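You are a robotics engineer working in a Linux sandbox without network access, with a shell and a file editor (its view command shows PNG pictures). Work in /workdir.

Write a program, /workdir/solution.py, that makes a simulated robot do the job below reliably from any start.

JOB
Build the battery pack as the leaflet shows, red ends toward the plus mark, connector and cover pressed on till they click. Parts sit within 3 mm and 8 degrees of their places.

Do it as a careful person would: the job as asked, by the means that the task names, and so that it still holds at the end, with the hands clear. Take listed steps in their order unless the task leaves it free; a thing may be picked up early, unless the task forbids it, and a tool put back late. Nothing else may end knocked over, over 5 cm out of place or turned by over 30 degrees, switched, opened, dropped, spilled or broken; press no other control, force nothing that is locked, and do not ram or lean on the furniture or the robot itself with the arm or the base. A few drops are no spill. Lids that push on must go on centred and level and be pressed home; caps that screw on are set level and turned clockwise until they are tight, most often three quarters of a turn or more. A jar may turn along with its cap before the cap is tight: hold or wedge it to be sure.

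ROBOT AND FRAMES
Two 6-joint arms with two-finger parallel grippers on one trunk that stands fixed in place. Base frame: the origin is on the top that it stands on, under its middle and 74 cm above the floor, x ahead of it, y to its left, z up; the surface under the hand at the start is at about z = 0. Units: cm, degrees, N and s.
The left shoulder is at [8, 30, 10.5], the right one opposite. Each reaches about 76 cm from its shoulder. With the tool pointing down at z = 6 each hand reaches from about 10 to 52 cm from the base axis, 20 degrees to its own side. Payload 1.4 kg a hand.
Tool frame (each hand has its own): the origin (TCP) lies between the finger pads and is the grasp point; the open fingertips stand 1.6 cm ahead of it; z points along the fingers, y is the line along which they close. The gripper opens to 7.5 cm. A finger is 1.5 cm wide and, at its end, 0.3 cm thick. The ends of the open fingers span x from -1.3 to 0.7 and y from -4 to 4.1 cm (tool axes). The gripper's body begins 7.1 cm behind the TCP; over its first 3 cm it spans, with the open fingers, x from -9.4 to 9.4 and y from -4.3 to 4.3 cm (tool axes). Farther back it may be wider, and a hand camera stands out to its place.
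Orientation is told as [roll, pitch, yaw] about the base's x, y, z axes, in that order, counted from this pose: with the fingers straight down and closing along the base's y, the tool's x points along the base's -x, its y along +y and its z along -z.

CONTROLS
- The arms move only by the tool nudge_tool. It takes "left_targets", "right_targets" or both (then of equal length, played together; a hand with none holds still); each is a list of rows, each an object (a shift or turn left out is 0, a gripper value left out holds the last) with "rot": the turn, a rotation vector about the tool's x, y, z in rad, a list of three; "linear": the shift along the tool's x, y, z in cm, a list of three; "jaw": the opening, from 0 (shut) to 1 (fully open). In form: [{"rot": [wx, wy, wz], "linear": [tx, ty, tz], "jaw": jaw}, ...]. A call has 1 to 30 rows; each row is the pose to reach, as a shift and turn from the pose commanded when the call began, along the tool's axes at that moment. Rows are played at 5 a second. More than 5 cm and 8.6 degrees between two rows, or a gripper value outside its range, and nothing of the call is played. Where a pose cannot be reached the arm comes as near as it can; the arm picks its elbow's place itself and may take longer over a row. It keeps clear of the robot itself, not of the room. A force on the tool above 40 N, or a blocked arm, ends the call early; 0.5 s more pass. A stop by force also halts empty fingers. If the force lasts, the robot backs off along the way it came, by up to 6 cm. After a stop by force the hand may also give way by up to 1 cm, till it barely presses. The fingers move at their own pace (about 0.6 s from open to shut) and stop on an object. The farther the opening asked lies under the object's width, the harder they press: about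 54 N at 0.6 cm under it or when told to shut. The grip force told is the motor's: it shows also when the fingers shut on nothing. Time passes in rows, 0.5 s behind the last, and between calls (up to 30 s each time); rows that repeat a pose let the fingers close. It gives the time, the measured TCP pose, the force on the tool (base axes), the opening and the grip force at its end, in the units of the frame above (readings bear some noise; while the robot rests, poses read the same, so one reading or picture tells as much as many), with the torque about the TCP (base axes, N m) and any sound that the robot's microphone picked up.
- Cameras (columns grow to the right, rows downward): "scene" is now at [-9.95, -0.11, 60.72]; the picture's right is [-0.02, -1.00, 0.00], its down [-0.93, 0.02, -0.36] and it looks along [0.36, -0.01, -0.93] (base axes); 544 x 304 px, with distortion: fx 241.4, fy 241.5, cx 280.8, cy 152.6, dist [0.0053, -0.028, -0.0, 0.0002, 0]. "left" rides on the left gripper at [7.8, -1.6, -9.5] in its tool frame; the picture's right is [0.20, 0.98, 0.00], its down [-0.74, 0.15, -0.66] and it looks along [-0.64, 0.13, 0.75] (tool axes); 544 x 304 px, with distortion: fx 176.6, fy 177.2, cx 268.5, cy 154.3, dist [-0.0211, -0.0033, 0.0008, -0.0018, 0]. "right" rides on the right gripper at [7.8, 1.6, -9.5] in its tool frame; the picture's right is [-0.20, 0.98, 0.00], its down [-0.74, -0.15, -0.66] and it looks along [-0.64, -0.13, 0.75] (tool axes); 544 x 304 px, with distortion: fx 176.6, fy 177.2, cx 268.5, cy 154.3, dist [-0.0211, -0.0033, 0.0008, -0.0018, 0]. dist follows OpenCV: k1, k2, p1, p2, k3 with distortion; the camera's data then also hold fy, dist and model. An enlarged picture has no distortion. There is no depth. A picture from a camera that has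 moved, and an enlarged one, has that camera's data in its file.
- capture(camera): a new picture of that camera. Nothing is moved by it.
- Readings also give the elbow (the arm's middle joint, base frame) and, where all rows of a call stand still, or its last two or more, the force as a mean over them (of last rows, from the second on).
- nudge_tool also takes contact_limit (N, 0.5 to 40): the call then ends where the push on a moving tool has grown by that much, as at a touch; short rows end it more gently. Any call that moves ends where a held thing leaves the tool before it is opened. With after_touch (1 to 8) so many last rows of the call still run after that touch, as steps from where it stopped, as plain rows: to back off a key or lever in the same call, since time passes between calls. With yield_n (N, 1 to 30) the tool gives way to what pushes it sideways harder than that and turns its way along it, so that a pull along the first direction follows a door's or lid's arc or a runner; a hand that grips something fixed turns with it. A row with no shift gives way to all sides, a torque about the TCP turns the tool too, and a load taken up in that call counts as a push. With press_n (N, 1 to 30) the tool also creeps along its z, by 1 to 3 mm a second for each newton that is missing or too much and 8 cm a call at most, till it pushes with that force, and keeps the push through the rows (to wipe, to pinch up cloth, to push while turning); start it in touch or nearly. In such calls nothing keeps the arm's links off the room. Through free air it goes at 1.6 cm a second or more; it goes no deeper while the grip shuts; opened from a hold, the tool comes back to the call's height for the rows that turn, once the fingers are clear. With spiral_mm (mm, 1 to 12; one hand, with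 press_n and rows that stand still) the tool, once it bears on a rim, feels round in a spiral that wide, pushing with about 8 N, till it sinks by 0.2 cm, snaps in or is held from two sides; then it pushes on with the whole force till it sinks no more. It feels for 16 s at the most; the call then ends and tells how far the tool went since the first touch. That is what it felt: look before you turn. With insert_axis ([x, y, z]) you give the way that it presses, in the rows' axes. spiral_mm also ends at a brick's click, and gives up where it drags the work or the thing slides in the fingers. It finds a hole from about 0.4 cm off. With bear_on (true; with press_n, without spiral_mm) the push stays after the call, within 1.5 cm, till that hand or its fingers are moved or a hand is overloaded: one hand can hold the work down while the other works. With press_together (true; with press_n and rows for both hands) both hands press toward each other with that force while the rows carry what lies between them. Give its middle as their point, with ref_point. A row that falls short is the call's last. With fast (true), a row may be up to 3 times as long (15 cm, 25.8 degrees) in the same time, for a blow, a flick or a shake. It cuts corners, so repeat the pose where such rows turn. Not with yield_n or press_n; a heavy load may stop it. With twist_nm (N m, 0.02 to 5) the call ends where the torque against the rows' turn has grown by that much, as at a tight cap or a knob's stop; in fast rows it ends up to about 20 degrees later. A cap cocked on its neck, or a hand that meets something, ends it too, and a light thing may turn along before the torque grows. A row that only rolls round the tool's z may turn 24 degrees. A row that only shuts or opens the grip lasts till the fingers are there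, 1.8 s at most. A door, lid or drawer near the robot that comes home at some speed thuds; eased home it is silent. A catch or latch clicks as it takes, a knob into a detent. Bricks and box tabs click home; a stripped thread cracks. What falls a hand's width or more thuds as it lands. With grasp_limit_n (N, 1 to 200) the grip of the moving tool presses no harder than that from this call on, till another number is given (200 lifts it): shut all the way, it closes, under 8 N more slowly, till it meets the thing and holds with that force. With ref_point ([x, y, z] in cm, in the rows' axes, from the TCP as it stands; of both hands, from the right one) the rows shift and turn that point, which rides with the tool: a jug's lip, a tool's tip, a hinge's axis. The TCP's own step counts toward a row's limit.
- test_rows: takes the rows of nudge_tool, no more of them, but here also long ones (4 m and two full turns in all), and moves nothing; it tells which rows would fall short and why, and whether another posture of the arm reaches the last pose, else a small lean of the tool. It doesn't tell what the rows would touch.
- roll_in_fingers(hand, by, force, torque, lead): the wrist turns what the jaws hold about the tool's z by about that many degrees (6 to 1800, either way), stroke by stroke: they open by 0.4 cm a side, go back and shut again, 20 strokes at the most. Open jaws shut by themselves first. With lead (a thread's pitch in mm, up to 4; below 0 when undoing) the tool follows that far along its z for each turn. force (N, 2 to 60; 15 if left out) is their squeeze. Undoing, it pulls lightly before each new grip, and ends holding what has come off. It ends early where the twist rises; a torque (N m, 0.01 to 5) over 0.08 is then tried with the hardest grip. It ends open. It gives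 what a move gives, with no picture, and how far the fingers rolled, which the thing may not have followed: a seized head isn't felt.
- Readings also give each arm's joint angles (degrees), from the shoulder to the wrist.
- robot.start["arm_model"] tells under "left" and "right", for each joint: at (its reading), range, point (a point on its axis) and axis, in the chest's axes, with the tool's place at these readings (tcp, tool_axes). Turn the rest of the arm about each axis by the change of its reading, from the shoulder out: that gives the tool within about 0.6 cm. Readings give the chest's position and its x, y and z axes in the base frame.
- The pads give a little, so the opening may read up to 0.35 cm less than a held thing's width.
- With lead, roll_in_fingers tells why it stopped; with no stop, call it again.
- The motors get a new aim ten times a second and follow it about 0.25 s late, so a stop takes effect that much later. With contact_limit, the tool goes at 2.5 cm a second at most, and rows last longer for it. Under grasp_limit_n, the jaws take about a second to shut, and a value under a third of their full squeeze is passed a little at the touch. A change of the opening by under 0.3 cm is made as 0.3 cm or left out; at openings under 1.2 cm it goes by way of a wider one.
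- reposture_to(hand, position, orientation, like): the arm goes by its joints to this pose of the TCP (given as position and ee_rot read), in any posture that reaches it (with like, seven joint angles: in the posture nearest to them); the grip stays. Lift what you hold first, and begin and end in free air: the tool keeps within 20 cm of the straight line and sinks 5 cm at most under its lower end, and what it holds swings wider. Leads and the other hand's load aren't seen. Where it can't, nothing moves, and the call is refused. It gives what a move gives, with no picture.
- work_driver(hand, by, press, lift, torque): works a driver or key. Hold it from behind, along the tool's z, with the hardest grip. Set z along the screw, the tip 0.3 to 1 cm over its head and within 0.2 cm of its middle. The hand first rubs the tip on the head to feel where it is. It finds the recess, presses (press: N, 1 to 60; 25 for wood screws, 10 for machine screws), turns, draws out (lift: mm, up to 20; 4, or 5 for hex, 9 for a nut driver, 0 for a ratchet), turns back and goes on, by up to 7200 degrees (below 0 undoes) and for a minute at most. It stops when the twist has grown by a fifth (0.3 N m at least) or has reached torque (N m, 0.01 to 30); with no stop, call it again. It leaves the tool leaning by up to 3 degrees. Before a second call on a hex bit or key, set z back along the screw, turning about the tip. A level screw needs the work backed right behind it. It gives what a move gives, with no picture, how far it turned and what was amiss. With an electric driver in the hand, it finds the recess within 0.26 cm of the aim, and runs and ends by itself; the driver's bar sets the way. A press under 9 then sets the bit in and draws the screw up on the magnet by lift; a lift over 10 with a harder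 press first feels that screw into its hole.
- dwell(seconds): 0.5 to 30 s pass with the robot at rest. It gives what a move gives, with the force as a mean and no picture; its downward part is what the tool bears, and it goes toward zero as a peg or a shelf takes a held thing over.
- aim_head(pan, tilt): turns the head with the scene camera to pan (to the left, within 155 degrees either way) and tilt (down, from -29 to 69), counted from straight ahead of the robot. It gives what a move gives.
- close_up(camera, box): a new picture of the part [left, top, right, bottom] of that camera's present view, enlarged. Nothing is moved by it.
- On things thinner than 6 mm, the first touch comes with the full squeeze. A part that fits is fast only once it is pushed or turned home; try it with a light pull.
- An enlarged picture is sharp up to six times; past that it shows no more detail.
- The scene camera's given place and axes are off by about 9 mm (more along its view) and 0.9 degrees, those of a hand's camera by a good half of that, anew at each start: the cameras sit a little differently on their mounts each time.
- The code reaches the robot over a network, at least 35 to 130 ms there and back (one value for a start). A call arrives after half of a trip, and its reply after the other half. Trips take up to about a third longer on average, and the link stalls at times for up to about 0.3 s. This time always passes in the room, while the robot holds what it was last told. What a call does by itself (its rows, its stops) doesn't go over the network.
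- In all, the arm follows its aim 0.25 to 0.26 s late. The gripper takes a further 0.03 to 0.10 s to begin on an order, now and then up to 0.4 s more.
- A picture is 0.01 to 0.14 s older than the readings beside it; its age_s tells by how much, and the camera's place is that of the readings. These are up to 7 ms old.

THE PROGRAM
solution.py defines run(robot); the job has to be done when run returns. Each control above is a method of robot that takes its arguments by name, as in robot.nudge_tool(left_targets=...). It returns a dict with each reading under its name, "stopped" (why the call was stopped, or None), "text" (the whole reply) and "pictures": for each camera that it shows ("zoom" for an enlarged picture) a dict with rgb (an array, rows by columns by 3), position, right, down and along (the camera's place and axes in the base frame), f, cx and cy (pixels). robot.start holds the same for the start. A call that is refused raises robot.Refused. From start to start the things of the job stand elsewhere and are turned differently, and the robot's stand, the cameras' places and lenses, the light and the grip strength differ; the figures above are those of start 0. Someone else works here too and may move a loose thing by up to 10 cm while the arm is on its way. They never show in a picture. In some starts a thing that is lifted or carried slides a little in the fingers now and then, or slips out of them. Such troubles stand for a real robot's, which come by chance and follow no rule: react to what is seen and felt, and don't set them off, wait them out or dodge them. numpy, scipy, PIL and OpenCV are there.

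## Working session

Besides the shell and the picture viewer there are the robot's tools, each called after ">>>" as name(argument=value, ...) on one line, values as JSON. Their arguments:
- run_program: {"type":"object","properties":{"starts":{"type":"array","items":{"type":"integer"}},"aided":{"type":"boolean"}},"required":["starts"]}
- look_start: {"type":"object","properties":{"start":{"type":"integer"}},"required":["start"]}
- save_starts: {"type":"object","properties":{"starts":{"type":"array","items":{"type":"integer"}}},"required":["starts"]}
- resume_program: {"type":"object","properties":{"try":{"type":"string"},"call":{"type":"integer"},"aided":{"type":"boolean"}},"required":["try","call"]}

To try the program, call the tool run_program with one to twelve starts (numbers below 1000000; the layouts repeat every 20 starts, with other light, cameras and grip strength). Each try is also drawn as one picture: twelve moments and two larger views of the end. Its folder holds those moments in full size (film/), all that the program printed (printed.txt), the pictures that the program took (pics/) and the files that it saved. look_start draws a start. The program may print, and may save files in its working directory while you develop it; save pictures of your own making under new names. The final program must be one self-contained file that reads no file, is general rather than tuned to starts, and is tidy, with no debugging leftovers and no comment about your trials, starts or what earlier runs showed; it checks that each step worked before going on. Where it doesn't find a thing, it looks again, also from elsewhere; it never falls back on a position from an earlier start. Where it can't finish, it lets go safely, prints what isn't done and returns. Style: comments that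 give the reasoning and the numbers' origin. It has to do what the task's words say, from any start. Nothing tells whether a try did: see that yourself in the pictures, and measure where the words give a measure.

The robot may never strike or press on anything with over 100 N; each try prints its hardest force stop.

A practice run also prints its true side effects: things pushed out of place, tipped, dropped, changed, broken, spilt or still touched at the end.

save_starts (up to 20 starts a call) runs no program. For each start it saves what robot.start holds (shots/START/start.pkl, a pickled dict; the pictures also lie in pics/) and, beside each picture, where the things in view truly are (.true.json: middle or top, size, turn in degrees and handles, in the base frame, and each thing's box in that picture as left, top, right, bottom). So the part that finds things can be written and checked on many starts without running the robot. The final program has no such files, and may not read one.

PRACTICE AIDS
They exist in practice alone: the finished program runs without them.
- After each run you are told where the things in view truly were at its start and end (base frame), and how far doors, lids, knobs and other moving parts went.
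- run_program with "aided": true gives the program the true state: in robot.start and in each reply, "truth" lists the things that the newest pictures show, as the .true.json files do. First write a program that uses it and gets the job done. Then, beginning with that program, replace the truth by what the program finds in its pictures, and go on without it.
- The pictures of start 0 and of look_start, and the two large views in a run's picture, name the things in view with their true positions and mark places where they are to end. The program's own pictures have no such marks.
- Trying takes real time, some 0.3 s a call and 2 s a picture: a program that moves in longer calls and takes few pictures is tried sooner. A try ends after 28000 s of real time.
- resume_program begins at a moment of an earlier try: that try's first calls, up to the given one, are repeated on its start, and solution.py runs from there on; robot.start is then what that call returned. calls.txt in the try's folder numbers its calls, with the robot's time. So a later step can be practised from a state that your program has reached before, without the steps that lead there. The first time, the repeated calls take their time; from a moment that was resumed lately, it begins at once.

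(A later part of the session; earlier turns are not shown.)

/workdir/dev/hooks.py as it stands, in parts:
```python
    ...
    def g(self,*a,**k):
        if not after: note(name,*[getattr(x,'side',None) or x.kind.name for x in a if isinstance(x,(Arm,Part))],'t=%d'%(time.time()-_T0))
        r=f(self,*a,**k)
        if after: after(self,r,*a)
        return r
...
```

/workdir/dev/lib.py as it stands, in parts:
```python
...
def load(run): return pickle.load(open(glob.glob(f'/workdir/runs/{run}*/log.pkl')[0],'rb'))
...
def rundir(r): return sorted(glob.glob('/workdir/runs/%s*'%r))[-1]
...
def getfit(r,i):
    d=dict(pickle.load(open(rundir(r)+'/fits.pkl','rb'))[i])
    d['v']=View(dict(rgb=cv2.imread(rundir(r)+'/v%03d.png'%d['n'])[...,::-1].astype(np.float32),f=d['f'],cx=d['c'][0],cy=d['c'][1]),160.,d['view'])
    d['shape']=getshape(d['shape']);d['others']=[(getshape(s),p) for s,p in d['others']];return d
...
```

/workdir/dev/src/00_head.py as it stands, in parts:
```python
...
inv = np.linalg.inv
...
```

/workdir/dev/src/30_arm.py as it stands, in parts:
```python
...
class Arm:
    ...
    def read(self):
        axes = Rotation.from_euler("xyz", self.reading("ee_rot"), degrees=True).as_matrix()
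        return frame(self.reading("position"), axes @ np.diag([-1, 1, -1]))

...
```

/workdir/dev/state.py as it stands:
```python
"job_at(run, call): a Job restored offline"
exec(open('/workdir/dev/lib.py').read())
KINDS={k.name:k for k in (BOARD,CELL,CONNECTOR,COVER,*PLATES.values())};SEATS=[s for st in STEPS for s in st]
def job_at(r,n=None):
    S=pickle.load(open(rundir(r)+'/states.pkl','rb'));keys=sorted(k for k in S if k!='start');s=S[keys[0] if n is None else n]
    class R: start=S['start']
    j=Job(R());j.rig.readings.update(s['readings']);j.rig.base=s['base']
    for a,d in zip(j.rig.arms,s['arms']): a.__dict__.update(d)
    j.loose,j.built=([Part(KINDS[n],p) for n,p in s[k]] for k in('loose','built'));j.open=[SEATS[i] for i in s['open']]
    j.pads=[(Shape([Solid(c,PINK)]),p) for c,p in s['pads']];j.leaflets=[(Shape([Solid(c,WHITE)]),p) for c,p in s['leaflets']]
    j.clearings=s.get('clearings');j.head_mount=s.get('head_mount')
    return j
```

```bash
cd /workdir; cat dev/src/30_arm.py; cat dev/hooks.py; cat dev/lib.py
```

```text
# -------------------------------------------------------------------------------- arms

JOINTS = [0, 1, 3, 4, 5, 6]         # the third of the seven readings belongs to no joint
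FULL_GAP = 7.5
# Joints 2 to 5 with the hand pointing down, 12 cm up and 24 or 15 cm from the arm's base.
DRAWN_IN = np.array([[2.6, 103, 74.3, 90], [-17.2, 120.3, 76.9, 90]])
PARKED = np.r_[-65, DRAWN_IN[0], 0]         # swung outward, clear of the head's view


def skew(vectors):
    return np.cross(np.eye(3), vectors[..., None, :])


class Linkage:
    """An arm's joints as the robot reads them. Works on whole stacks of poses."""

    def __init__(self, start, side):
        model, chest = start["arm_model"][side], start["chest position"]
        self.at, self.range, self.points, axes = (
            np.array(model[key])[JOINTS] for key in ("at", "range", "point", "axis"))
        self.points, self.axes = self.points + chest, unit(axes)
        self.tool = frame(np.add(model["tcp"], chest),
                          Rotation.from_matrix(np.transpose(model["tool_axes"])).as_matrix())

    def forward(self, joints):
        """The tool's poses, and their shift and turn for a degree of each joint."""
        change = np.radians(joints - self.at)[..., None, None]
        cross = skew(self.axes)
        links = np.tile(np.eye(4), joints.shape + (1, 1))
        links[..., :3, :3] += np.sin(change) * cross + (1 - np.cos(change)) * (cross @ cross)
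        links[..., :3, 3] = self.points - (links[..., :3, :3] @ self.points[..., None])[..., 0]
        for i in range(1, 6):
            links[:, i] = links[:, i - 1] @ links[:, i]
        poses = links[:, 5] @ self.tool
        axes = (links[..., :3, :3] @ self.axes[..., None])[..., 0]
        points = (links[..., :3, :3] @ self.points[..., None])[..., 0] + links[..., :3, 3]
        shifts = np.radians(np.cross(axes, poses[:, None, :3, 3] - points))
        return poses, np.concatenate([shifts, axes], 2).transpose(0, 2, 1)

    def inverse(self, goals):
        """Joint angles for the goals, and the degrees left to the nearest joint's end
        (below 0 where a goal is out of reach)."""
        offset = goals[:, :2, 3] - self.points[0, :2]
        bearing = np.degrees(np.arctan2(offset[:, 1], offset[:, 0]))
        yaw = np.degrees(np.arctan2(-goals[:, 0, 1], goals[:, 1, 1]))
        joints = np.tile([0., 25, 85, 60, 90, 0], (len(goals), 1))
        sense = np.sign(self.axes[0, 2])        # the left arm is the right one's mirror image
        joints[:, 0], joints[:, 5] = sense * bearing, sense * ((bearing - yaw + 180) % 360 - 180)
        weight = np.array([1, 1, 1, .3, .3, .3])        # a degree counts as 3 mm
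        for _ in range(25):
            poses, jacobian = self.forward(joints)
            miss, jacobian = between(poses, goals) * weight, jacobian * weight[:, None]
            back = jacobian.transpose(0, 2, 1)
            step = np.linalg.solve(back @ jacobian + 1e-4 * np.eye(6), back @ miss[..., None])
            step = step[..., 0] / np.maximum(1, np.abs(step).max(1) / 15)
            joints = np.clip(joints + step, *self.range.T)
            if np.abs(step).max() < 1e-3:
                break
        room = np.minimum(joints - self.range[:, 0], self.range[:, 1] - joints).min(1)
        return joints, np.where(norm(miss, axis=1) < .02, room, -1)


class Arm:
    """One arm: where its hand truly is, and how to bring it somewhere."""

    # What the readings may be off by: the base's place, each joint's zero, the hand's seat
    # on the wrist, and the sag of the three lifting joints for 30 cm of reach.
    DOUBT = np.r_[1.5, 1.5, .2, 1.5, 1, 1.5, 3, 2.5, 2.5, .4, .4, .3, .7, .7, 1, .5, .5, .5]
    PLAY = np.array([.07, .07, .07, .15, .15, .15])         # left over by the gears' play

    def __init__(self, rig, side):
        self.rig, self.side = rig, side
        self.linkage = Linkage(rig.readings, side)
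        self.commanded = self.read
        self.mount = inv(self.read) @ camera_pose(rig.readings["pictures"][side])
        self.stiffness, self.evidence = np.diag(1 / self.DOUBT ** 2), np.zeros(len(self.DOUBT))
        self.last_joints, self.last_rest = self.joints, np.zeros(6)
        self.load = self.grip = None        # the held part, and its pose in the tool frame
        self.met_jig = False

    # -- readings

    def reading(self, name):
        return self.rig.readings[f"{self.side}_{name}"]

    @property
    def read(self):
        axes = Rotation.from_euler("xyz", self.reading("ee_rot"), degrees=True).as_matrix()
        return frame(self.reading("position"), axes @ np.diag([-1, 1, -1]))

    @property
    def joints(self):
        return np.array(self.reading("joint angles"))[JOINTS]

    @property
    def gap(self):
        return self.reading("finger_gap")

    def grips(self, width):
        """The pads give by up to 0.35 cm, and empty fingers shut to nothing."""
        return max(width - .4, .05) < self.gap < width + .25

    # -- from readings to the truth and back

    def error_terms(self, joints):
        poses, jacobian = self.linkage.forward(joints)
        seat = np.zeros_like(jacobian)
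        seat[:, :3, :3] = seat[:, 3:, 3:] = poses[:, :3, :3]
        reach = norm(poses[:, :2, 3] - self.linkage.points[0, :2], axis=1)[:, None, None]
        base = np.broadcast_to(np.eye(6, 3), (len(joints), 6, 3))
        return np.concatenate([base, jacobian, seat, jacobian[..., 1:4] * (reach / 30 - 1)], 2)

    def error(self, joints):
        """Shift and turn from the read to the true hand. What the fitted terms left
        unexplained at the last look still holds nearby."""
        near = np.exp(-.5 * np.sum(((joints - self.last_joints) / 15) ** 2, 1))
        fitted = np.linalg.solve(self.stiffness, self.evidence)
        return self.error_terms(joints) @ fitted + near[:, None] * self.last_rest

    def learn(self, true_hand):
        """Takes in where a look at the jig has shown the hand to be."""
        joints = self.joints[None]
        terms, seen = self.error_terms(joints)[0], between(self.read, inv(self.rig.base) @ true_hand)
        # A second look from the same posture tells nothing new about the terms.
        if not self.evidence.any() or norm(joints - self.last_joints) > 6:
            self.stiffness += terms.T @ (terms / self.PLAY[:, None] ** 2)
            self.evidence += terms.T @ (seen / self.PLAY ** 2)
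        self.last_joints = joints[0]
        self.last_rest = seen - terms @ np.linalg.solve(self.stiffness, self.evidence)

    @property
    def hand(self):
        return self.rig.base @ moved(self.read, self.error(self.joints[None])[0])

    @property
    def fingers(self):
        return fingers_shape(round(max(self.gap, 0), 2)), self.hand

    @property
    def limbs(self):
        """The arm's rough bulk, for what it hides from the head's camera."""
        wrist = carry(self.read, np.array([[-4.4, 0, -24], [-2, 0, -2]]))
        ends = [self.linkage.points[1], np.array(self.reading("elbow")), *wrist]
        return Shape([rod(a, b, 7) for a, b in zip(ends, ends[1:])]), self.rig.base

    def look(self, points=None, zoom=1.):
        return self.rig.look(self.side, self.hand @ self.mount, points, zoom)

    def hands_at(self, joints):
        return self.rig.base @ moved(self.linkage.forward(joints)[0], self.error(joints))

    def solve(self, hands):
        """Readings, joint angles and room to the joints' ends with the hand at these poses."""
        readings = goals = inv(self.rig.base) @ hands
        joints, room = self.linkage.inverse(goals)
        for _ in range(2):
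            readings = moved(goals, -self.error(joints))
            joints, room = self.linkage.inverse(readings)
        return readings, joints, room

    # -- moving

    def rows(self, poses, longest=(4.5, 8)):
        """Poses on straight lines from the commanded pose through the given ones."""
        rows = [self.commanded]
        for pose in poses:
            start, step = rows[-1], between(rows[-1], pose)
            count = int(np.ceil(max(norm(step[:3]) / longest[0], norm(step[3:]) / longest[1], 1)))
            rows += [moved(start, step * (i + 1) / count) for i in range(count)]
        return rows[1:]

    def targets(self, rows, gap=None):
        jaw = {} if gap is None else {"jaw": float(np.clip(gap / FULL_GAP, 0, 1))}
        steps = between(np.eye(4), inv(self.commanded) @ np.array(rows))
        return {f"{self.side}_targets": [
            {"linear": step[:3].tolist(), "rot": np.radians(step[3:]).tolist(), **jaw}
            for step in steps]}

    def play(self, poses, gap=None, longest=(4.5, 8), **options):
        """Commands read poses; true if nothing stopped the arm short of the last one."""
        rows = self.rows(poses, longest)
        while rows:
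            batch, rows = rows[:30], rows[30:]
            reply = self.rig.call("nudge_tool", **self.targets(batch, gap), **options)
            short = re.search(r"as far as the arm can:([^(]*)", reply["text"])
            if reply["stopped"] or short and str(len(batch)) in re.findall(r"\d+", short[1]):
                self.relax()
                return False
            self.commanded = batch[-1]
        return True

    def relax(self):
        """Commands the pose that is read. That takes the force off whatever the hand bears
        on; and after a press or a stop it is the only way to know the command again."""
        self.commanded = self.read
        try:
            self.rig.call("reposture_to", hand=self.side, position=self.reading("position"),
                          orientation=self.reading("ee_rot"), like=self.reading("joint angles"))
        except self.rig.robot.Refused:
            pass

    def set_gap(self, gap, **options):
        self.play([self.commanded] * 2, gap, **options)

    def shift(self, by, gap=None, **options):
        """A straight move from the commanded pose."""
        return self.play([shifted(self.commanded, np.asarray(by) @ self.rig.base[:3, :3])],
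                         gap, **options)

    def trim(self, hand, tolerance=.05):
        """Brings the hand exactly to a pose nearby.

        A joint sticks up to 0.5 degrees short of its aim and then jumps, so the aim is
        moved on by most of what is missing till the readings agree.
        """
        goal = self.solve(hand[None])[0][0]
        lead = between(goal, self.commanded)
        for attempt in range(7):
            miss = between(self.read, goal)
            if norm(miss[:2]) < tolerance and abs(miss[2]) < .18 and norm(miss[3:]) < .45:
                break
            lead = np.clip(lead + .7 * miss, -.6, .6) if attempt or norm(miss[:3]) < .6 else 0 * miss
            if not self.play([moved(goal, lead)] * 2, longest=(.8, 4)):
                raise Trouble("the hand was stopped short of its place")


class Rig:
    """The robot: its calls, its newest readings and its cameras."""

    def __init__(self, robot):
        self.robot, self.readings = robot, dict(robot.start)
        self.cameras = robot.start["pictures"]
        self.tints = {name: table_colour(picture) for name, picture in self.cameras.items()}
        self.base, self.latched = HERE, False
        self.arms = [Arm(self, side) for side in ("left", "right")]

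    def call(self, name, **arguments):
        reply = getattr(self.robot, name)(**arguments)
        self.readings.update(reply)
        # A catch snaps as it takes and pops as it lets go.
        for sound in re.findall("snap|click|pop", "".join(re.findall("heard:.*", reply["text"]))):
            self.latched = sound != "pop"
        return reply

    def look(self, camera, pose=None, points=None, zoom=1.):
        """A view from the camera at this pose, enlarged round the points (or all over)."""
        wide = self.cameras[camera]
        size = np.array(wide["rgb"].shape[1::-1], float)
        low, high, extent = np.zeros(2), size, size / zoom
        boxes = [[*low, *high]] if points is None and zoom > 1 else []
        if points is not None:
            local = carry(inv(pose), points)
            flat = np.clip(local[:, :2] / np.maximum(local[:, 2:], .1), -1.8, 1.8)
            flat *= 1 + wide["dist"][0] * np.sum(flat ** 2, 1, keepdims=True)
            pixels = np.clip(wide["f"] * flat + (wide["cx"], wide["cy"]), 0, size)
            low, high = pixels.min(0), pixels.max(0)
        # As few tiles as cover it, overlapping by a twentieth.
        count = np.ceil(np.maximum((high - low) / extent - .05, .01) / .95 - 1e-6).astype(int)
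        places = [(a + b) / 2 + (np.arange(n) - (n - 1) / 2) * .95 * e - e / 2
                  for a, b, n, e in zip(low, high, count, extent)]
        for corner in itertools.product(*places):
            corner = np.clip(corner, 0, size - extent)
            boxes.append([*corner, *(corner + extent)])
        tiles = [self.call("close_up", camera=camera, box=list(map(float, box)))["pictures"]["zoom"]
                 for box in boxes]
        picture = stitched(tiles)
        pixels = picture["rgb"][::5, ::5].reshape(-1, 3) / self.tints[camera]
        bare = pixels[(norm(chroma(pixels), axis=1) < .06) & (pixels[:, 1] > .7), 1]
        level = np.percentile(bare, 65) if len(bare) > len(pixels) / 20 else 1.2
        return View(picture, self.tints[camera] * level,
                    self.base @ camera_pose(tiles[0]) if pose is None else pose)


# ======== dev hooks
import pickle, sys, time, traceback
np.set_printoptions(precision=2, suppress=True, linewidth=200)
_LOG=open('notes.txt','w'); _FITS=[]; _N=[0]; _T0=time.time(); _CALLS=[]
def note(*a): print('[%d]'%_N[0],*a,file=_LOG,flush=True)
def _name(shape):
    for k in (BOARD,CELL,CONNECTOR,COVER,*PLATES.values()):
        if k.shape is shape: return k.name
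    return 'jig' if shape is JIG else 'fingers'
def _tag(shape): return _name(shape) if _name(shape)!='fingers' else shape.solids
_call=Rig.call
def _c(self,name,**k):
    r=_call(self,name,**k); _N[0]+=1
    _CALLS.append((name,k,{**{a:b for a,b in r.items() if a!='pictures'},'est':[(a.load.kind.name,a.hand,a.grip) for a in getattr(self,'arms',[]) if a.load],'base':self.base[:3,3]}))
    if name not in('close_up','test_rows'):
        odd=[l for l in r['text'].split('\n') if not re.match(r'(clock|left_|right_|chest|head pan|(left|right) joints allow)',l)]
        if odd: note('   !',name,' | '.join(odd)[:420])
    return r
Rig.call=_c
_init=Fit.__init__; _VIEWS={}
def _i(self,shape,guess,views,others,spread,*a,**k):
    _init(self,shape,guess,views,others,spread,*a,**k)
    v=views[0]
    if not hasattr(v,'n'):
        v.n=_N[0]; cv2.imwrite('v%03d.png'%v.n,np.clip(v.image[...,::-1]*160,0,255).astype(np.uint8))
    _FITS.append(dict(n=v.n,f=v.f,c=v.centre,view=v.pose.copy(),shape=_tag(shape),guess=guess,pose=self.pose,spread=spread,a=a,k=k,q=self.quality,
        others=[(_tag(s),p) for s,p in others],by=sys._getframe(1).f_code.co_name))
    if self.spread[0]!=.05 and _FITS[-1]['by']!='<genexpr>': note('   fit%d %s %s q%.2f n%d'%(len(_FITS)-1,_FITS[-1]['by'],_name(shape),self.quality,self.count),self.step)
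Fit.__init__=_i
def _wrap(cls,name,after=None):
    f=getattr(cls,name)
    def g(self,*a,**k):
        if not after: note(name,*[getattr(x,'side',None) or x.kind.name for x in a if isinstance(x,(Arm,Part))],'t=%d'%(time.time()-_T0))
        r=f(self,*a,**k)
        if after: after(self,r,*a)
        return r
    setattr(cls,name,g)
for _n in('meet_jig','pick','place','comb','set_down'): _wrap(Job,_n)
_wrap(Job,'survey',lambda s,r,*a:note('survey base',s.rig.base[:3,3],len(s.pads),len(s.leaflets),[(p.kind.name,*p.pose[:2,3].round(1).tolist()) for p in s.loose]))
_wrap(Job,'plan',lambda s,r,*a:note('plan',r[0].side,r[1].kind.name,r[1].pose[:3,3],'grasp',r[2][:3,3],r[2][:3,2],'seat' if r[3] else 'detour seat',r[4][:3,3]))
_wrap(Arm,'set_gap',lambda s,r,g,*a:note('   gap',round(g,2),'->',s.gap,s.reading('grasp_force')))
_KINDS={k.name:k for k in (BOARD,CELL,CONNECTOR,COVER,*PLATES.values())}; _SEATS=[s for st in STEPS for s in st]; _STATES={}; _RESUME=None
_ARM=('met_jig','commanded','mount','stiffness','evidence','last_joints','last_rest')
_plan=Job.plan
def _p(self,*a,**k):
    if not any(a.load for a in self.rig.arms):
        import copy
        _STATES[_N[0]]=copy.deepcopy(dict(arms=[{k:getattr(a,k) for k in _ARM} for a in self.rig.arms],base=self.rig.base,readings={k:v for k,v in self.rig.readings.items() if k!='pictures'},
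          loose=[(p.kind.name,p.pose) for p in self.loose],built=[(p.kind.name,p.pose) for p in self.built],open=[_SEATS.index(s) for s in self.open],
          pads=[(s.solids[0].corners,p) for s,p in self.pads],leaflets=[(s.solids[0].corners,p) for s,p in self.leaflets],busy=self.busy and self.busy.side,head_mount=self.head_mount,clearings=self.clearings))
    return _plan(self,*a,**k)
Job.plan=_p
_jinit=Job.__init__
def _ji(self,robot):
    if not _RESUME:
        _STATES['start']=robot.start;return _jinit(self,robot)
    S=pickle.load(open('/workdir/runs/%s/states.pkl'%_RESUME[0],'rb'));s=S[_RESUME[1]];_STATES['start']=S['start'];_N[0]=_RESUME[1];_CALLS.extend([('x',{},{})]*_N[0])
    class R:
        start=S['start']
        def __getattr__(_,n): return getattr(robot,n)
    _jinit(self,R());r=self.rig;r.readings.update(s['readings']);r.base=s['base']
    for a,d in zip(r.arms,s['arms']): a.__dict__.update({'met_jig':True,**d})
    self.loose,self.built=([Part(_KINDS[n],p) for n,p in s[k]] for k in('loose','built'));self.open=[_SEATS[i] for i in s['open']]
    self.pads=[(Shape([Solid(c,PINK)]),p) for c,p in s['pads']];self.leaflets=[(Shape([Solid(c,WHITE)]),p) for c,p in s['leaflets']]
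    self.head_mount=s['head_mount'];self.clearings=s.get('clearings');self.busy={a.side:a for a in r.arms}.get(s['busy'])
Job.__init__=_ji
_run=run
def run(robot):
    try: _run(robot)
    except Exception as e:
        note(traceback.format_exc()); print(repr(e))
    finally:
        note('end t=%d'%(time.time()-_T0)); pickle.dump(_CALLS,open('calls.pkl','wb')); pickle.dump(_STATES,open('states.pkl','wb')); pickle.dump([{**d,'shape':d['shape'] if isinstance(d['shape'],str) else [(s.corners,s.colour,s.radius) for s in d['shape']],'others':[(s if isinstance(s,str) else [(x.corners,x.colour,x.radius) for x in s],p) for s,p in d['others']]} for d in _FITS],open('fits.pkl','wb'))
import glob,os,sys,pickle,time,json
for _f in sorted(glob.glob('/workdir/dev/src/*.py')): exec(compile(open(_f).read(),_f,'exec'))
from PIL import Image
np.set_printoptions(precision=3,suppress=True,linewidth=170)
def load(run): return pickle.load(open(glob.glob(f'/workdir/runs/{run}*/log.pkl')[0],'rb'))
def bytag(log,tag,name='close_up'): return [list(e[2]['pictures'].values())[0] for e in log if e[0]==name and e[1]['tag']==tag]
def draw(view,items,others=(),s=2,g=.65,sp=2.5):
    im=np.clip(view.image/max(1.,np.percentile(view.image,99.5)),0,1)**g
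    im=cv2.resize((im*255).astype(np.uint8),None,fx=s,fy=s,interpolation=cv2.INTER_CUBIC)
    cols=[(255,255,0),(255,0,255),(0,255,0),(255,0,0)]
    for i,(sh,po) in enumerate(items):
        pts=outline(sh,po,view,[o for o in list(others)+list(items) if o[1] is not po],sp)[0]
        for u in np.round((view.project(pts)+.5)*s-.5).astype(int):
            if 0<=u[0]<im.shape[1] and 0<=u[1]<im.shape[0]: im[u[1],u[0]]=cols[i%4]
    return im
def sheet(ims,cols,out='/tmp/o.png'):
    h=max(i.shape[0] for i in ims);w=max(i.shape[1] for i in ims);rows=(len(ims)+cols-1)//cols
    W=np.zeros((h*rows,w*cols,3),np.uint8)
    for k,i in enumerate(ims): W[k//cols*h:k//cols*h+i.shape[0],k%cols*w:k%cols*w+i.shape[1]]=i
    Image.fromarray(W).save(out)
def tool(r,h='right'): return frame(r[h+'_position'],Rotation.from_euler('xyz',r[h+'_ee_rot'],degrees=True).as_matrix()@np.diag([-1,1,-1]))
def state_before(log,pic):
    "last readings before a picture"
    last={}
    for e in log:
        last={**last,**e[2]}
        if any(p is pic for p in e[2].get('pictures',{}).values()): return last
def face(view,pose,o,a,b,ra,rb,s=60,grid=1.):
    A,B=np.meshgrid(np.arange(ra[0],ra[1],1/s),np.arange(rb[1],rb[0],-1/s))
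    uv=view.project(carry(pose,np.array(o)+A[...,None]*a+B[...,None]*b))
    im=(np.clip(view.sample(uv,.3)/1.3,0,1)**.7*255).astype(np.uint8).copy()
    for g in np.arange(np.ceil(ra[0]/grid)*grid,ra[1],grid):
        u=int(round((g-ra[0])*s));im[::5,min(u,im.shape[1]-1)]=(255,0,255);cv2.putText(im,'%g'%round(g,2),(u+2,12),0,.4,(255,0,0),1)
    for g in np.arange(np.ceil(rb[0]/grid)*grid,rb[1],grid):
        u=int(round((rb[1]-g)*s));im[min(u,im.shape[0]-1),::5]=(255,0,255);cv2.putText(im,'%g'%round(g,2),(2,u-2),0,.4,(255,0,0),1)
    return im
CASE={0:(28.6,0),1:(38.6,0),2:(38.6,5),3:(38.6,0),4:(38.6,0),5:(38.6,5),6:(38.6,5),7:(38.6,-10),8:(38.6,-10),9:(38.6,0),10:(33.6,-5),11:(33.6,0),12:(33.6,0),13:(38.6,5),14:(33.6,-5),15:(38.6,0),16:(38.6,0),17:(38.6,0),18:(38.6,10),19:(33.6,-5)}
def survey(i):
    log=pickle.load(open('/workdir/runs/%s_start%d/log.pkl'%('011' if i<10 else '012',i),'rb'))
    whole=bytag(log,'full')[0];v=View(stitched(bytag(log,'tile'),whole),table_colour(whole),camera_pose(whole))
    return v,log
def show(im,g=.8,top=1.35): return (np.clip(im/top,0,1)**g*255).astype(np.uint8)
_S={}
def sv(i):
    if not _S: _S.update(pickle.load(open('/workdir/dev/surveys.pkl','rb')))
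    im,f,c,P,tr=_S[i];return View(dict(rgb=im.astype(np.float32),f=f,cx=c[0],cy=c[1]),1.,P),list({(t['name'],round(t['centre'][1])):t for t in tr}.values())
def note(*a): print(*a)
def rundir(r): return sorted(glob.glob('/workdir/runs/%s*'%r))[-1]
def getshape(s):
    if isinstance(s,str): return JIG if s=='jig' else [k for k in (BOARD,CELL,CONNECTOR,COVER,*PLATES.values()) if k.name==s][0].shape
    return Shape([Solid(c,col,radius=r,plain=True) for c,col,r in s])
def getfit(r,i):
    d=dict(pickle.load(open(rundir(r)+'/fits.pkl','rb'))[i])
    d['v']=View(dict(rgb=cv2.imread(rundir(r)+'/v%03d.png'%d['n'])[...,::-1].astype(np.float32),f=d['f'],cx=d['c'][0],cy=d['c'][1]),160.,d['view'])
    d['shape']=getshape(d['shape']);d['others']=[(getshape(s),p) for s,p in d['others']];return d
def overlay(r,i,size=(640,400),pad=25,whole=False):
    d=getfit(r,i);v=d['v'];u=v.project(carry(d['pose'],d['shape'].box))
    lo=np.clip(u.min(0)-pad,0,v.size-40);hi=np.clip(u.max(0)+pad,lo+40,v.size)
    if whole: lo,hi=np.zeros(2),v.size
    s=float(min(np.array(size)/(hi-lo)));s=min(s,4)
    im=draw(v,[(d['shape'],d['pose'])],d['others'],s=s,sp=4/s)[int(lo[1]*s):int(hi[1]*s),int(lo[0]*s):int(hi[0]*s)].copy()
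    cv2.putText(im,'%d q%.2f'%(i,d['q']),(2,12),0,.45,(255,0,0),1);return im
def plot(series,title,w=420,h=280,grid=None):
    im=np.full((h,w,3),255,np.uint8);lo=min(np.min(s) for s in series);hi=max(np.max(s) for s in series)+1e-6
    Yp=lambda v:(h-8-(np.asarray(v)-lo)/(hi-lo)*(h-26)).astype(int)
    if grid:
        for g in np.arange(np.ceil(lo/grid)*grid,hi,grid): im[Yp(g),::3]=170
    for s,c in zip(series,[(0,0,255),(255,0,0),(0,150,0)]):
        p=np.c_[np.linspace(4,w-4,len(s)).astype(int),Yp(s)];cv2.polylines(im,[p.astype(np.int32)],False,c,1,cv2.LINE_AA)
        for q in p: cv2.circle(im,tuple(q.tolist()),1,c,-1)
    cv2.putText(im,'%s %.2f..%.2f'%(title,lo,hi),(3,12),0,.45,(0,0,0),1);return im
```

```bash
cd /workdir; cat dev/src/10_shapes.py dev/src/20_vision.py
```

```text
# ------------------------------------------------------------------------------ shapes

# Colours of upward faces as the cameras show them, with the table counted as 1, 1, 1.
TABLE, WHITE, STEEL = (1, 1, 1), (1.15, 1.2, 1.3), (1, 1, 1.05)
BLACK, DARK, PINK = (.33, .34, .38), (.2, .2, .22), (1.08, .84, 1.01)
JIG_BLUE, BLUE, RED = (.2, .6, 1), (.35, .5, 1.04), (1.02, .32, .31)
TEAL, GREEN, YELLOW, OCHRE = (.32, .85, .85), (.33, .58, .44), (1.15, .88, .25), (.6, .45, .13)


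class Solid:
    """A convex piece of one colour, its edges rounded by radius.

    A print lies flat on another piece and hides nothing; a plain piece shows its outline only.
    """

    def __init__(self, corners, colour, radius=0., is_print=False, plain=False):
        corners = np.array(corners, float)
        self.corners, self.colour = corners, np.array(colour, float)
        self.radius, self.is_print, self.plain = radius, is_print, plain or is_print
        hull = ConvexHull(corners)
        _, first, face = np.unique(np.round(hull.equations, 4) + 0., axis=0,
                                   return_index=True, return_inverse=True)
        self.planes, face = hull.equations[first], face.ravel()
        self.triangles, self.normals = corners[hull.simplices], hull.equations[:, :3]
        self.edges = []         # both ends and the normals of both faces
        for i, (triangle, neighbours) in enumerate(zip(hull.simplices, hull.neighbors)):
            for k, j in enumerate(neighbours):
                if face[i] < face[j]:
                    self.edges.append([*corners[np.delete(triangle, k)],
                                       self.planes[face[i], :3], self.planes[face[j], :3]])


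def box(x, y, z, colour, **options):
    return Solid(list(itertools.product(x, y, z)), colour, **options)


def centred(size, colour, **options):
    return box(*[(-s / 2, s / 2) for s in size], colour, **options)


def prism(axis, span, middle, radius, colour, sides=24, **options):
    """A cylinder along one axis; middle holds its other two coordinates."""
    ring = [(middle[0] + radius * np.cos(a), middle[1] + radius * np.sin(a))
            for a in np.linspace(0, 2 * np.pi, sides, endpoint=False)]
    return Solid([np.insert(p, axis, s) for p in ring for s in span], colour, **options)


def rod(a, b, radius):
    """A rough cylinder between two points."""
    along = unit(np.subtract(b, a))
    across = unit(np.cross(along, (.6, .7, .4)))
    ring = radius * Rotation.from_rotvec(np.arange(8)[:, None] * np.pi / 4 * along).apply(across)
    return Solid(np.vstack([a + ring, b + ring]), BLACK)


class Shape:
    """A rigid thing made of solids."""

    def __init__(self, solids):
        self.solids, self.bulk = solids, [s for s in solids if not s.is_print]
        corners = np.vstack([s.corners for s in self.bulk])
        self.low, self.high = corners.min(0), corners.max(0)
        self.size = self.high - self.low
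        self.box = np.array(list(itertools.product(*zip(self.low, self.high))))
        most = max(len(s.planes) for s in self.bulk)
        self.planes = np.array([np.resize(s.planes, (most, 4)) for s in self.bulk], np.float32)
        self.colours = np.array([s.colour for s in self.bulk])
        ordered = self.bulk + [s for s in solids if s.is_print]
        self.edges = np.array([e for s in ordered for e in s.edges])
        self.owner = np.array([i for i, s in enumerate(ordered) for _ in s.edges])
        self.edge_colour = np.array([s.colour for s in ordered])[self.owner]
        self.edge_radius = np.array([s.radius for s in ordered])[self.owner]
        self.edge_plain = np.array([s.plain for s in ordered])[self.owner]

    def skin(self):
        """Points spread evenly over the outside: places, normals, colours, area of each."""
        triangles = np.vstack([s.triangles for s in self.solids])
        normals = np.vstack([s.normals for s in self.solids])
        colours = np.array([s.colour for s in self.solids for _ in s.triangles])
        sides = triangles[:, 1:] - triangles[:, :1]
        areas = np.cumsum(norm(np.cross(sides[:, 0], sides[:, 1]), axis=1)) / 2
        count = 900
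        face = np.searchsorted(areas, (np.arange(count) + .5) / count * areas[-1])
        share = np.arange(count)[:, None] * (.7549, .5698) % 1         # an even sequence
        share = np.where(share.sum(1, keepdims=True) > 1, 1 - share, share)
        points = triangles[face, 0] + np.einsum("nk,nki->ni", share, sides[face])
        lifted = np.c_[points + .002 * normals[face], np.ones(count)]
        bare = np.all([(lifted @ s.planes.T).max(1) > 0 for s in self.solids], 0)
        return points[bare], normals[face][bare], colours[face][bare], areas[-1] / count

    def clearance(self, pose, points, far=3.):
        """How far points lie outside the shape; from `far` on, outside its box."""
        local = carry(inv(pose), points)
        room = np.maximum(self.low - local, local - self.high).max(-1)
        near = room < far
        inside = local[near].astype(np.float32)
        room[near] = np.min([(inside @ s[:, :3].T + s[:, 3]).max(1) for s in self.planes], 0)
        return room

    def cast(self, pose, eye, rays, skip=None):
        """Distance, colour and normal where rays meet the shape; skip names a solid for each ray."""
        depth, (colour, normal) = np.full(len(rays), np.inf), np.zeros((2, len(rays), 3))
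        eye, rays = carry(inv(pose), eye), rays @ pose[:3, :3] + 1e-9
        ends = (np.array([self.low, self.high])[:, None] - eye) / rays
        near = np.flatnonzero(np.maximum(ends.min(0).max(1), 0) <= ends.max(0).min(1))
        if not len(near):
            return depth, colour, normal
        solids, faces, _ = self.planes.shape
        flat = self.planes.transpose(1, 0, 2).reshape(-1, 4)
        slope = (flat[:, :3] @ rays[near].T.astype(np.float32)).reshape(faces, solids, -1)
        slope[slope == 0] = 1e-9
        meet = -(flat @ np.append(eye, 1).astype(np.float32)).reshape(faces, solids, 1) / slope
        entries = np.where(slope < 0, meet, -np.inf)
        enter, leave = entries.max(0), np.where(slope > 0, meet, np.inf).min(0)
        enter[(enter > leave) | (enter < 0)] = np.inf
        index = np.arange(len(near))
        if skip is not None:
            own = skip[near] < solids
            enter[skip[near][own], index[own]] = np.inf
        solid = enter.argmin(0)
        normal[near] = self.planes[solid, entries[:, solid, index].argmax(0), :3] @ pose[:3, :3].T
        depth[near], colour[near] = enter[solid, index], self.colours[solid]
        return depth, colour, normal


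def lit(colour, normal, rays=None, ground=None):
    """The light comes from above: upright faces show about half as bright. Seen at a
    grazing angle a face mirrors the shaded ground behind it (Schlick's rule)."""
    colour = colour * (.5 + .5 * np.clip(normal[:, 2:], -.3, 1))
    if ground is None:
        return colour
    mirrored = (1 - np.abs(np.sum(normal * rays, 1, keepdims=True))) ** 5
    return colour + mirrored * (.8 * ground - colour)


# The jig and the case, measured from enlarged pictures taken all round them.
JIG_TOP, FLOOR, RIM = 1.02, 1.2, 2.1
RIB_X, CHANNEL_PITCH, PLATE_PITCH = -.372, 2.2, 7.1
BOARD_X, SOCKET_Y, SOCKET_RIM = 2.4, -12.35, 1.7


def rib(x, y, top=RIM, lead=(1, 1, 1, 1)):
    """A wall of the case, with a lead-in of 0.09 x 0.14 on its -x, +x, -y, +y sides."""
    x, y, cut = sorted(x), sorted(y), .09 * np.array(lead)
    crest = (x[0] + cut[0], x[1] - cut[1]), (y[0] + cut[2], y[1] - cut[3]), (top,)
    return Solid([*itertools.product(x, y, (FLOOR, top - .14)), *itertools.product(*crest)], BLACK)


def jig_shape():
    ink = (JIG_TOP, JIG_TOP + .003)
    solids = [box((-5.08, 4.35), (-14.49, 14.49), (0, JIG_TOP), JIG_BLUE, radius=.25, plain=True),
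              box((-4.77, -3.37), (-11.453, -9.853), ink, RED, is_print=True),
              box((-3.946, -3.546), (10.257, 11.091), ink, WHITE, is_print=True),
              box((-2.95, 2.95), (-13.25, 11.2), (JIG_TOP, FLOOR), BLACK),
              box((1.975, 2.105), (-10.9, 10.9), (FLOOR, 1.88), BLACK)]
    solids += [prism(2, ink, (x, y), .304, STEEL, sides=16, is_print=True)
               for x in (-4.518, 3.785) for y in (-13.92, 13.92)]
    for x in RIB_X + CHANNEL_PITCH * np.arange(-1, 2):
        for y in PLATE_PITCH * np.arange(-1, 2):
            solids.append(rib((x - .154, x + .154), (y - 3.312, y + 3.312)))
    for s in (-1, 1):
        inward = (s > 0, s < 0)
        solids += [rib((2.7 * s, 2.95 * s), (-11.2, 11.2), lead=inward + (0, 0)),
                   rib((-2.7, 2.7), (10.9 * s, 11.2 * s), lead=(0, 0) + inward),
                   rib((2.105, 2.7), (6.06 * s, 6.675 * s), lead=(0, 0) + inward)]
        for t in (-1, 1):
            solids += [rib((1.2 * s, 1.8 * s), SOCKET_Y + t * np.array([.636, .848]),
                           SOCKET_RIM, (0, 0, t > 0, t < 0)),
                       rib((1.835 * s, 2.047 * s), SOCKET_Y + t * np.array([.3, .6]),
                           SOCKET_RIM, inward + (0, 0))]
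    return Shape(solids)


# Every part has its origin in its middle, x along its length and z up as it is built in;
# the fingers close along its y. The red end of a cell and of the cover is at +x.

def board_shape():
    chips = [box((x - w / 2, x + w / 2), (-.225, .225), (-h / 2, h / 2), DARK, radius=.02)
             for x, w, h in ((0, 1.2, 1), (2.4, .7, .6), (-2.4, .7, .6), (4.5, .9, .5), (-4.5, .9, .5))]
    return Shape([centred((12, .2, 1.8), GREEN, radius=.03), *chips])


def plate_shape(colour):
    return Shape([centred((4.5, .34, 1.8), colour, radius=.04),
                  centred((3.4, .39, .7), STEEL, plain=True)])


def cell_shape():
    return Shape([prism(0, (-3.2, 2.1), (0, 0), .91, TEAL),
                  prism(0, (2.1, 3.145), (0, 0), .91, RED),
                  prism(0, (3.145, 3.25), (0, 0), .38, STEEL, plain=True),
                  prism(0, (-3.22, -3.2), (0, 0), .65, STEEL, plain=True)])


def connector_shape():
    slots = [box((x - .046, x + .046), (-.44, .44), (.8, .805), OCHRE, is_print=True)
             for x in .45 * np.arange(-3, 4)]
    return Shape([centred((3.6, 1.2, 1.6), YELLOW, radius=.1, plain=True), *slots])


def cover_shape():
    return Shape([centred((22.4, 5.89, 1.2), BLACK, radius=.04, plain=True),
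                  box((-8, 4.03), (-2.005, 2.005), (.6, .605), WHITE, is_print=True),
                  box((8.02, 10.03), (-2.51, 2.51), (.6, .605), RED, is_print=True)])


JIG = jig_shape()
TABLE_TOP = Shape([box((-200, 200), (-200, 200), (-1, 0), TABLE)]), HERE


# The hand in its tool frame, measured from its own camera's pictures at several openings.
TIP, TIP_X = 1.6, (-.85, .25)


def finger_section(side, gap, height, inner, outer):
    """Corners of a finger at a height over its tip; the far edge leans back by 41 degrees."""
    return [(x, side * (gap / 2 + y + .03 * height), TIP - height)
            for x in (TIP_X[0] - .87 * height, TIP_X[1] + .01 * height) for y in (inner, outer)]


@functools.lru_cache(64)
def fingers_shape(gap):
    solids = []
    for side in (-1, 1):
        for start, end, radius in (((.08, 0, .15), (6.6, 0, .15), 0),               # pad
                                   ((0, .1, .31), (6.6, .1, 1.23), .07),            # blade
                                   ((2.76, .12, .7), (6.6, .12, 2.15), .07)):       # root
            solids.append(Solid(finger_section(side, gap, *start) + finger_section(side, gap, *end),
                                BLACK, radius=radius, plain=True))
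    return Shape(solids)


def hand_points(gap):
    """Points on the fingers' outside, and on the gripper's body, camera and wrist."""
    fingers = [np.linspace(*finger_section(side, gap, height, 0, thick)[1::2], 5)
               for side in (-1, 1) for height, thick in ((0, .31), (.6, .41), (1.2, .52), (2, .65),
                                                         (2.76, .78), (4.5, 1.4), (6.6, 2.15))]
    ring = turn(np.arange(0, 360, 30)[:, None] * Z)[:, :3, 0]
    body = [ring * radius + (-4.4, 0, z) for radius, z in ((5, -7.1), (5.5, -12), (7, -17), (5, -24))]
    body.append(list(itertools.product((-9.4, .6, 6.5, 9.4), (-3.5, 0, 3.5), (-7.6, -11))))
    return np.vstack(fingers), np.vstack(body)


# The head's mast and the arms' feet, in the base frame.
ROBOT = Shape([prism(2, (0, 1.5), (0, 0), 5.7, BLACK, 12), rod((0, 0, 0), (-4, 0, 30), 3.6),
               *[rod((6, y, 0), (6, y, 14), 5.5) for y in (-30, 30)],
               *[box((2.3, 9.7), (y - 10.2, y + 10.2), (0, .8), BLACK) for y in (-30, 30)]])

# ------------------------------------------------------------------- fitting to pictures

def camera_pose(picture):
    """The pose of a camera in the base frame, as the robot reads it."""
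    axes = np.array([picture[k] for k in ("right", "down", "along")]).T
    return frame(picture["position"], Rotation.from_matrix(axes).as_matrix())


def chroma(colour):
    """Red-green and yellow-blue content, whatever the brightness."""
    r, g, b = np.moveaxis(colour, -1, 0)
    return np.stack([r - g, (r + g) / 2 - b], -1) / ((r + g + b)[..., None] / 3 + .08)


def contrast(step):
    """A colour step with its brightness counted down: shadows change that the most."""
    return step - .5 * step.mean(-1, keepdims=True)


def table_colour(picture):
    """The table fills most of any wide picture, so the commonest bright colour is its own."""
    pixels = picture["rgb"][::3, ::3].reshape(-1, 3).astype(float)
    pixels = pixels[pixels.sum(1) > np.percentile(pixels.sum(1), 40)]
    colour, tints = np.median(pixels, 0), chroma(pixels / 255)
    for width in (.15, .08, .04, .04):
        colour = np.median(pixels[norm(tints - chroma(colour / 255), axis=1) < width], 0)
    return colour


def lens(picture):
    return np.array([[picture["f"], 0, picture["cx"]], [0, picture["f"], picture["cy"]], [0, 0, 1]])


def stitched(tiles):
    """Enlarged pictures joined into one. Each has its own exposure, so each is made as
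    bright as those before it where they overlap."""
    f = max(tile["f"] for tile in tiles)
    corners = np.array([inv(lens(tile)) @ (u, v, 1) for tile in tiles
                        for u, v in ((0, 0), np.subtract(tile["rgb"].shape[1::-1], 1))])[:, :2] * f
    cx, cy = -corners.min(0)
    size = tuple(np.ptp(corners, axis=0).astype(int) + 1)
    joined = {"f": f, "cx": cx, "cy": cy, "rgb": np.zeros((*size[::-1], 3), np.float32)}
    for tile in tiles:
        warp, rgb = (lens(joined) @ inv(lens(tile)))[:2], tile["rgb"].astype(np.float32)
        inside = cv2.warpAffine(np.ones(rgb.shape[:2]), warp, size, flags=cv2.INTER_NEAREST) > 0
        new = cv2.warpAffine(rgb, warp, size, flags=cv2.INTER_CUBIC, borderMode=cv2.BORDER_REPLICATE)[inside]
        old = joined["rgb"][inside]
        fair = (np.maximum(new, old).max(1) < 250) & (np.minimum(new, old).max(1) > 10)
        joined["rgb"][inside] = new * (old[fair].sum() + 1) / (new[fair].sum() + 1)
    return joined


class View:
    """One picture without distortion, its colours divided by the table's."""

    def __init__(self, picture, white, pose):
        self.f, self.centre = picture["f"], np.array([picture["cx"], picture["cy"]])
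        self.image = (picture["rgb"] / white).astype(np.float32)
        self.size = np.array(self.image.shape[1::-1])
        self.pose = pose

    @property
    def eye(self):
        return self.pose[:3, 3]

    def rays(self, pixels):
        local = np.concatenate([(pixels - self.centre) / self.f, np.ones_like(pixels[..., :1])], -1)
        return unit(local) @ self.pose[:3, :3].T

    def project(self, points):
        local = carry(inv(self.pose), points)
        return self.f * local[..., :2] / np.maximum(local[..., 2:], 1e-3) + self.centre

    def shows(self, pixels, margin=2):
        return ((pixels > margin) & (pixels < self.size - 1 - margin)).all(-1)

    def sample(self, pixels, blur=.7):
        image = cv2.GaussianBlur(self.image, (0, 0), blur)
        pixels = pixels.astype(np.float32)
        return cv2.remap(image, pixels[..., 0], pixels[..., 1], cv2.INTER_LINEAR,
                         borderMode=cv2.BORDER_REPLICATE)


def cast_all(things, eye, rays):
    """Distance and colour at which rays first meet any of the (shape, pose) pairs."""
    depth, colour = np.full(len(rays), np.inf), np.ones((len(rays), 3))
    for shape, pose in things:
        d, c, normal = shape.cast(pose, eye, rays)
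        colour[d < depth] = lit(c, normal)[d < depth]
        depth = np.minimum(depth, d)
    return depth, colour


def outline(shape, pose, view, others, spacing):
    """Points on the edges that the view should show.

    Gives the points, the edge's normal in the picture, the colours expected before and
    behind the edge along that normal, and whether it is a crease between two seen faces.
    """
    eye = view.eye
    ends, normals = carry(pose, shape.edges[:, :2]), shape.edges[:, 2:] @ pose[:3, :3].T
    facing = np.einsum("eki,ei->ek", normals, unit(eye - ends.mean(1)))
    order = np.argsort(-facing, axis=1)
    normals = np.take_along_axis(normals, order[..., None], 1)
    crease = facing.min(1) > 0
    smooth = shape.edge_plain | (np.sum(normals[:, 0] * normals[:, 1], 1) > .9)
    wanted = (facing.max(1) > 0) & ~(crease & smooth)
    along = ends[:, 1] - ends[:, 0]
    sight = ends.mean(1) - eye
    pixels = view.f * norm(np.cross(along, unit(sight)), axis=1) / norm(sight, axis=1)
    count = np.where(wanted & (pixels > 1.5), np.clip(np.round(pixels / spacing), 1, 200), 0)
    count = count.astype(int)
    e = np.repeat(np.arange(len(count)), count)
    share = (np.arange(len(e)) - np.repeat(np.cumsum(count) - count, count) + .5) / count[e]
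    points = ends[e, 0] + along[e] * share[:, None]
    seen = view.shows(view.project(points))
    e, points = e[seen], points[seen]
    front, back, along, crease = normals[e, 0], normals[e, 1], unit(along[e]), crease[e]
    # 'out' leads across the line of sight, away from the face that is turned to the camera.
    out = unit(np.cross(points - eye, along))
    out *= np.sign(np.sum(out * (back - front * np.sum(front * back, 1)[:, None]), 1))[:, None]
    bulge = np.where(crease[:, None], unit(front + back), out)
    points = points + shape.edge_radius[e, None] * (bulge - front - back)
    distance = norm(points - eye, axis=1)
    rays = unit(points + out * (distance / view.f * .7)[:, None] - eye)
    depth, behind = cast_all(others, eye, rays)
    own_depth, *own = shape.cast(pose, eye, rays, skip=shape.owner[e])
    behind = np.where((own_depth < depth)[:, None], lit(*own, rays, behind), behind)
    before = lit(shape.edge_colour[e], front, rays, behind)
    behind[crease] = lit(shape.edge_colour[e], back, rays, behind)[crease]
    seen = np.minimum(depth, own_depth) > distance * (1 - 3 / view.f) - .02
    seen &= norm(behind - before, axis=1) > .12 * norm(behind + before, axis=1) / 2
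    tangent = unit(view.project(points + .01 * along) - view.project(points))
    normal = tangent[:, ::-1] * (1, -1)
    side = np.sum(normal * (view.project(points + .01 * out) - view.project(points)), 1)
    return [a[seen] for a in (points, normal * np.sign(side)[:, None], before, behind, crease)]


def edge_candidates(view, pixels, normal, before, behind, reach):
    """Places along each normal (in pixels) where the picture has the expected colour step,
    each with a score from 0 to 1."""
    step = max(1., reach / 14)
    offsets = step * np.arange(-np.ceil(reach / step) - 3, np.ceil(reach / step) + 3.5)
    line = pixels[:, None] + normal[:, None] * offsets[:, None]
    aside = normal[:, None, ::-1] * (1.5, -1.5)
    strips = view.sample(np.vstack([line - aside, line, line + aside]), .7 * step)
    profile = strips.reshape(3, *line.shape[:2], 3).mean(0)
    rise = contrast(profile[:, 2:] - profile[:, :-2])
    strength = norm(rise, axis=2)
    low, mid, high = strength[:, 1:-3], strength[:, 2:-2], strength[:, 3:-1]
    place = offsets[3:-3] + step * .5 * (low - high) / np.minimum(low - 2 * mid + high, -1e-6)
    agree = np.einsum("nki,ni->nk", unit(rise[:, 2:-2]), unit(contrast(behind - before)))
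    # Under 0.012 a step is grain; from 0.05 on (a tenth of the case's grey) it is sure.
    score = ((mid >= low) & (mid > high)) * np.clip((mid - .012) / .04, 0, 1)
    score *= np.clip(agree, 0, 1) ** 3 * view.shows(line[:, 3:-3], 1)
    for side, colour in ((profile[:, 1:-5], before), (profile[:, 5:-1], behind)):
        expected = chroma(colour)[:, None]
        score *= np.exp(-.5 * (norm(chroma(side) - expected, axis=2)
                               / (.25 + .3 * norm(expected, axis=2))) ** 2)
    best = np.argsort(-score, axis=1)[:, :6]
    return np.take_along_axis(place, best, 1), np.take_along_axis(score, best, 1)


class Fit:
    """The pose of a shape in some views, found from a guess that may be off by `spread`.

    spread holds three shifts and three turns, in and about the pivot pose. `quality` is the
    share of the expected edges that were found and `error` the spread that remains.
    Blur and glare swell an outline, which would make a thin part seem much nearer; so that
    swelling is a seventh unknown.
    """

    def __init__(self, shape, guess, views, others, spread, pivot=None, reaches=(10, 4, 2.5)):
        self.pivot = frame(guess[:3, 3]) if pivot is None else pivot
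        self.spread = np.append(spread, .02)
        self.step, self.pose = np.zeros(7), guess
        self.quality, self.count, self.error = 0., 0, self.spread
        for stage, reach in enumerate(reaches):
            found = [self.measure(shape, view, others, reach) for view in views]
            found = [f for f in found if f]
            if not found:
                self.quality = 0.
                return
            lever, place, score = (np.vstack(column) for column in zip(*found))
            self.solve(lever, place, score, reach, search=stage == 0 and reach > 5)
            self.pose = displaced(self.step[:6], self.pivot) @ guess

    def measure(self, shape, view, others, reach):
        """For each edge point: its pixels per unit of step, and its candidates."""
        points, normal, before, behind, crease = outline(shape, self.pose, view, others, 4 + reach / 5)
        if len(points) < 4:
            return None
        pixels = view.project(points)
        pivot = self.pivot @ frame(self.step[:3])
        lever = [np.sum((view.project(carry(displaced(1e-3 * axis, pivot), points)) - pixels)
                        * normal, 1) * 1e3 for axis in np.eye(6)]
        lever.append(~crease * view.f / norm(points - view.eye, axis=1))
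        pixels = pixels + normal * (lever[6] * self.step[6])[:, None]
        return np.array(lever).T, *edge_candidates(view, pixels, normal, before, behind, reach)

    def solve(self, lever, place, score, reach, search):
        """Pulls the edges to their candidates, ever more narrowly."""
        prior = np.diag(1 / self.spread ** 2)
        # Neighbouring points share their errors, so many of them count for little more.
        worth = min(1., 150 / len(lever))

        def pull(step, width):
            miss = place - (lever @ step)[:, None]
            weight = score * np.exp(-.5 * (miss / width) ** 2)
            return miss, weight, weight.sum(1)

        def merit(step, width):
            total = self.step + step
            return worth * np.log(.1 + pull(step, width)[2]).sum() - .5 * total @ prior @ total

        def settle(step, widths):
            for width in widths:
                miss, weight, total = pull(step, width)
                trust = worth * total / (total + .1) / max(width / 2, .4) ** 2
                stiffness = lever.T @ (lever * trust[:, None]) + prior
                aim = (weight * miss).sum(1) / (total + 1e-9)
                step = step + np.linalg.solve(
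                    stiffness, lever.T @ (trust * aim) - prior @ (self.step + step))
            return step, stiffness

        last = max(.7, reach / 8)
        starts = [(np.zeros(7), reach / 2)]
        if search:      # a likely wrong neighbour is ruled out by trying many starting poses
            trials = np.random.default_rng(0).normal(size=(400, 7)) * self.spread
            ranked = sorted(trials, key=lambda trial: -merit(trial, reach / 5))
            starts += [(trial, reach / 4) for trial in ranked[:8]]
        results = [settle(step, np.geomspace(width, last, 10)) for step, width in starts]
        step, stiffness = max(results, key=lambda result: merit(result[0], last))
        self.step = self.step + step
        self.count = len(lever)
        self.quality = np.mean(pull(step, max(last, 1.))[2] > .15)
        self.error = np.sqrt(np.diag(inv(stiffness)))
```

```bash
cd /workdir; cat > /tmp/q.py <<'E'
exec(open('/workdir/dev/state.py').read())
r='028_start10';j=job_at(r);g=getfit(r,0);v=g['v'];print(g['n'],g['by']);v.pose=inv(g['pose'])@v.pose
C=pickle.load(open(rundir(r)+'/calls.pkl','rb'))
for i in range(g['n']): print(i,C[i][0],C[i][2].get('right_joint angles'),C[i][2].get('left_joint angles'))
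E
OMP_NUM_THREADS=1 python3 /tmp/q.py
```

```text
13 find_jig
0 nudge_tool [0.5, 26.5, 0.0, 71.8, 83.2, 89.9, 0.4] [-64.9, 2.7, 0.0, 103.0, 74.3, 90.0, -0.1]
1 nudge_tool [-64.7, 2.8, 0.0, 102.8, 74.5, 90.1, 0.2] [-64.9, 2.5, 0.0, 103.3, 74.3, 90.1, -0.2]
2 aim_head [-64.7, 2.8, 0.0, 102.8, 74.5, 90.1, 0.2] [-64.9, 2.5, 0.0, 103.3, 74.3, 90.1, -0.2]
3 close_up None None
4 close_up None None
5 close_up None None
6 close_up None None
7 close_up None None
8 close_up None None
9 close_up None None
10 close_up None None
11 close_up None None
12 close_up None None
```

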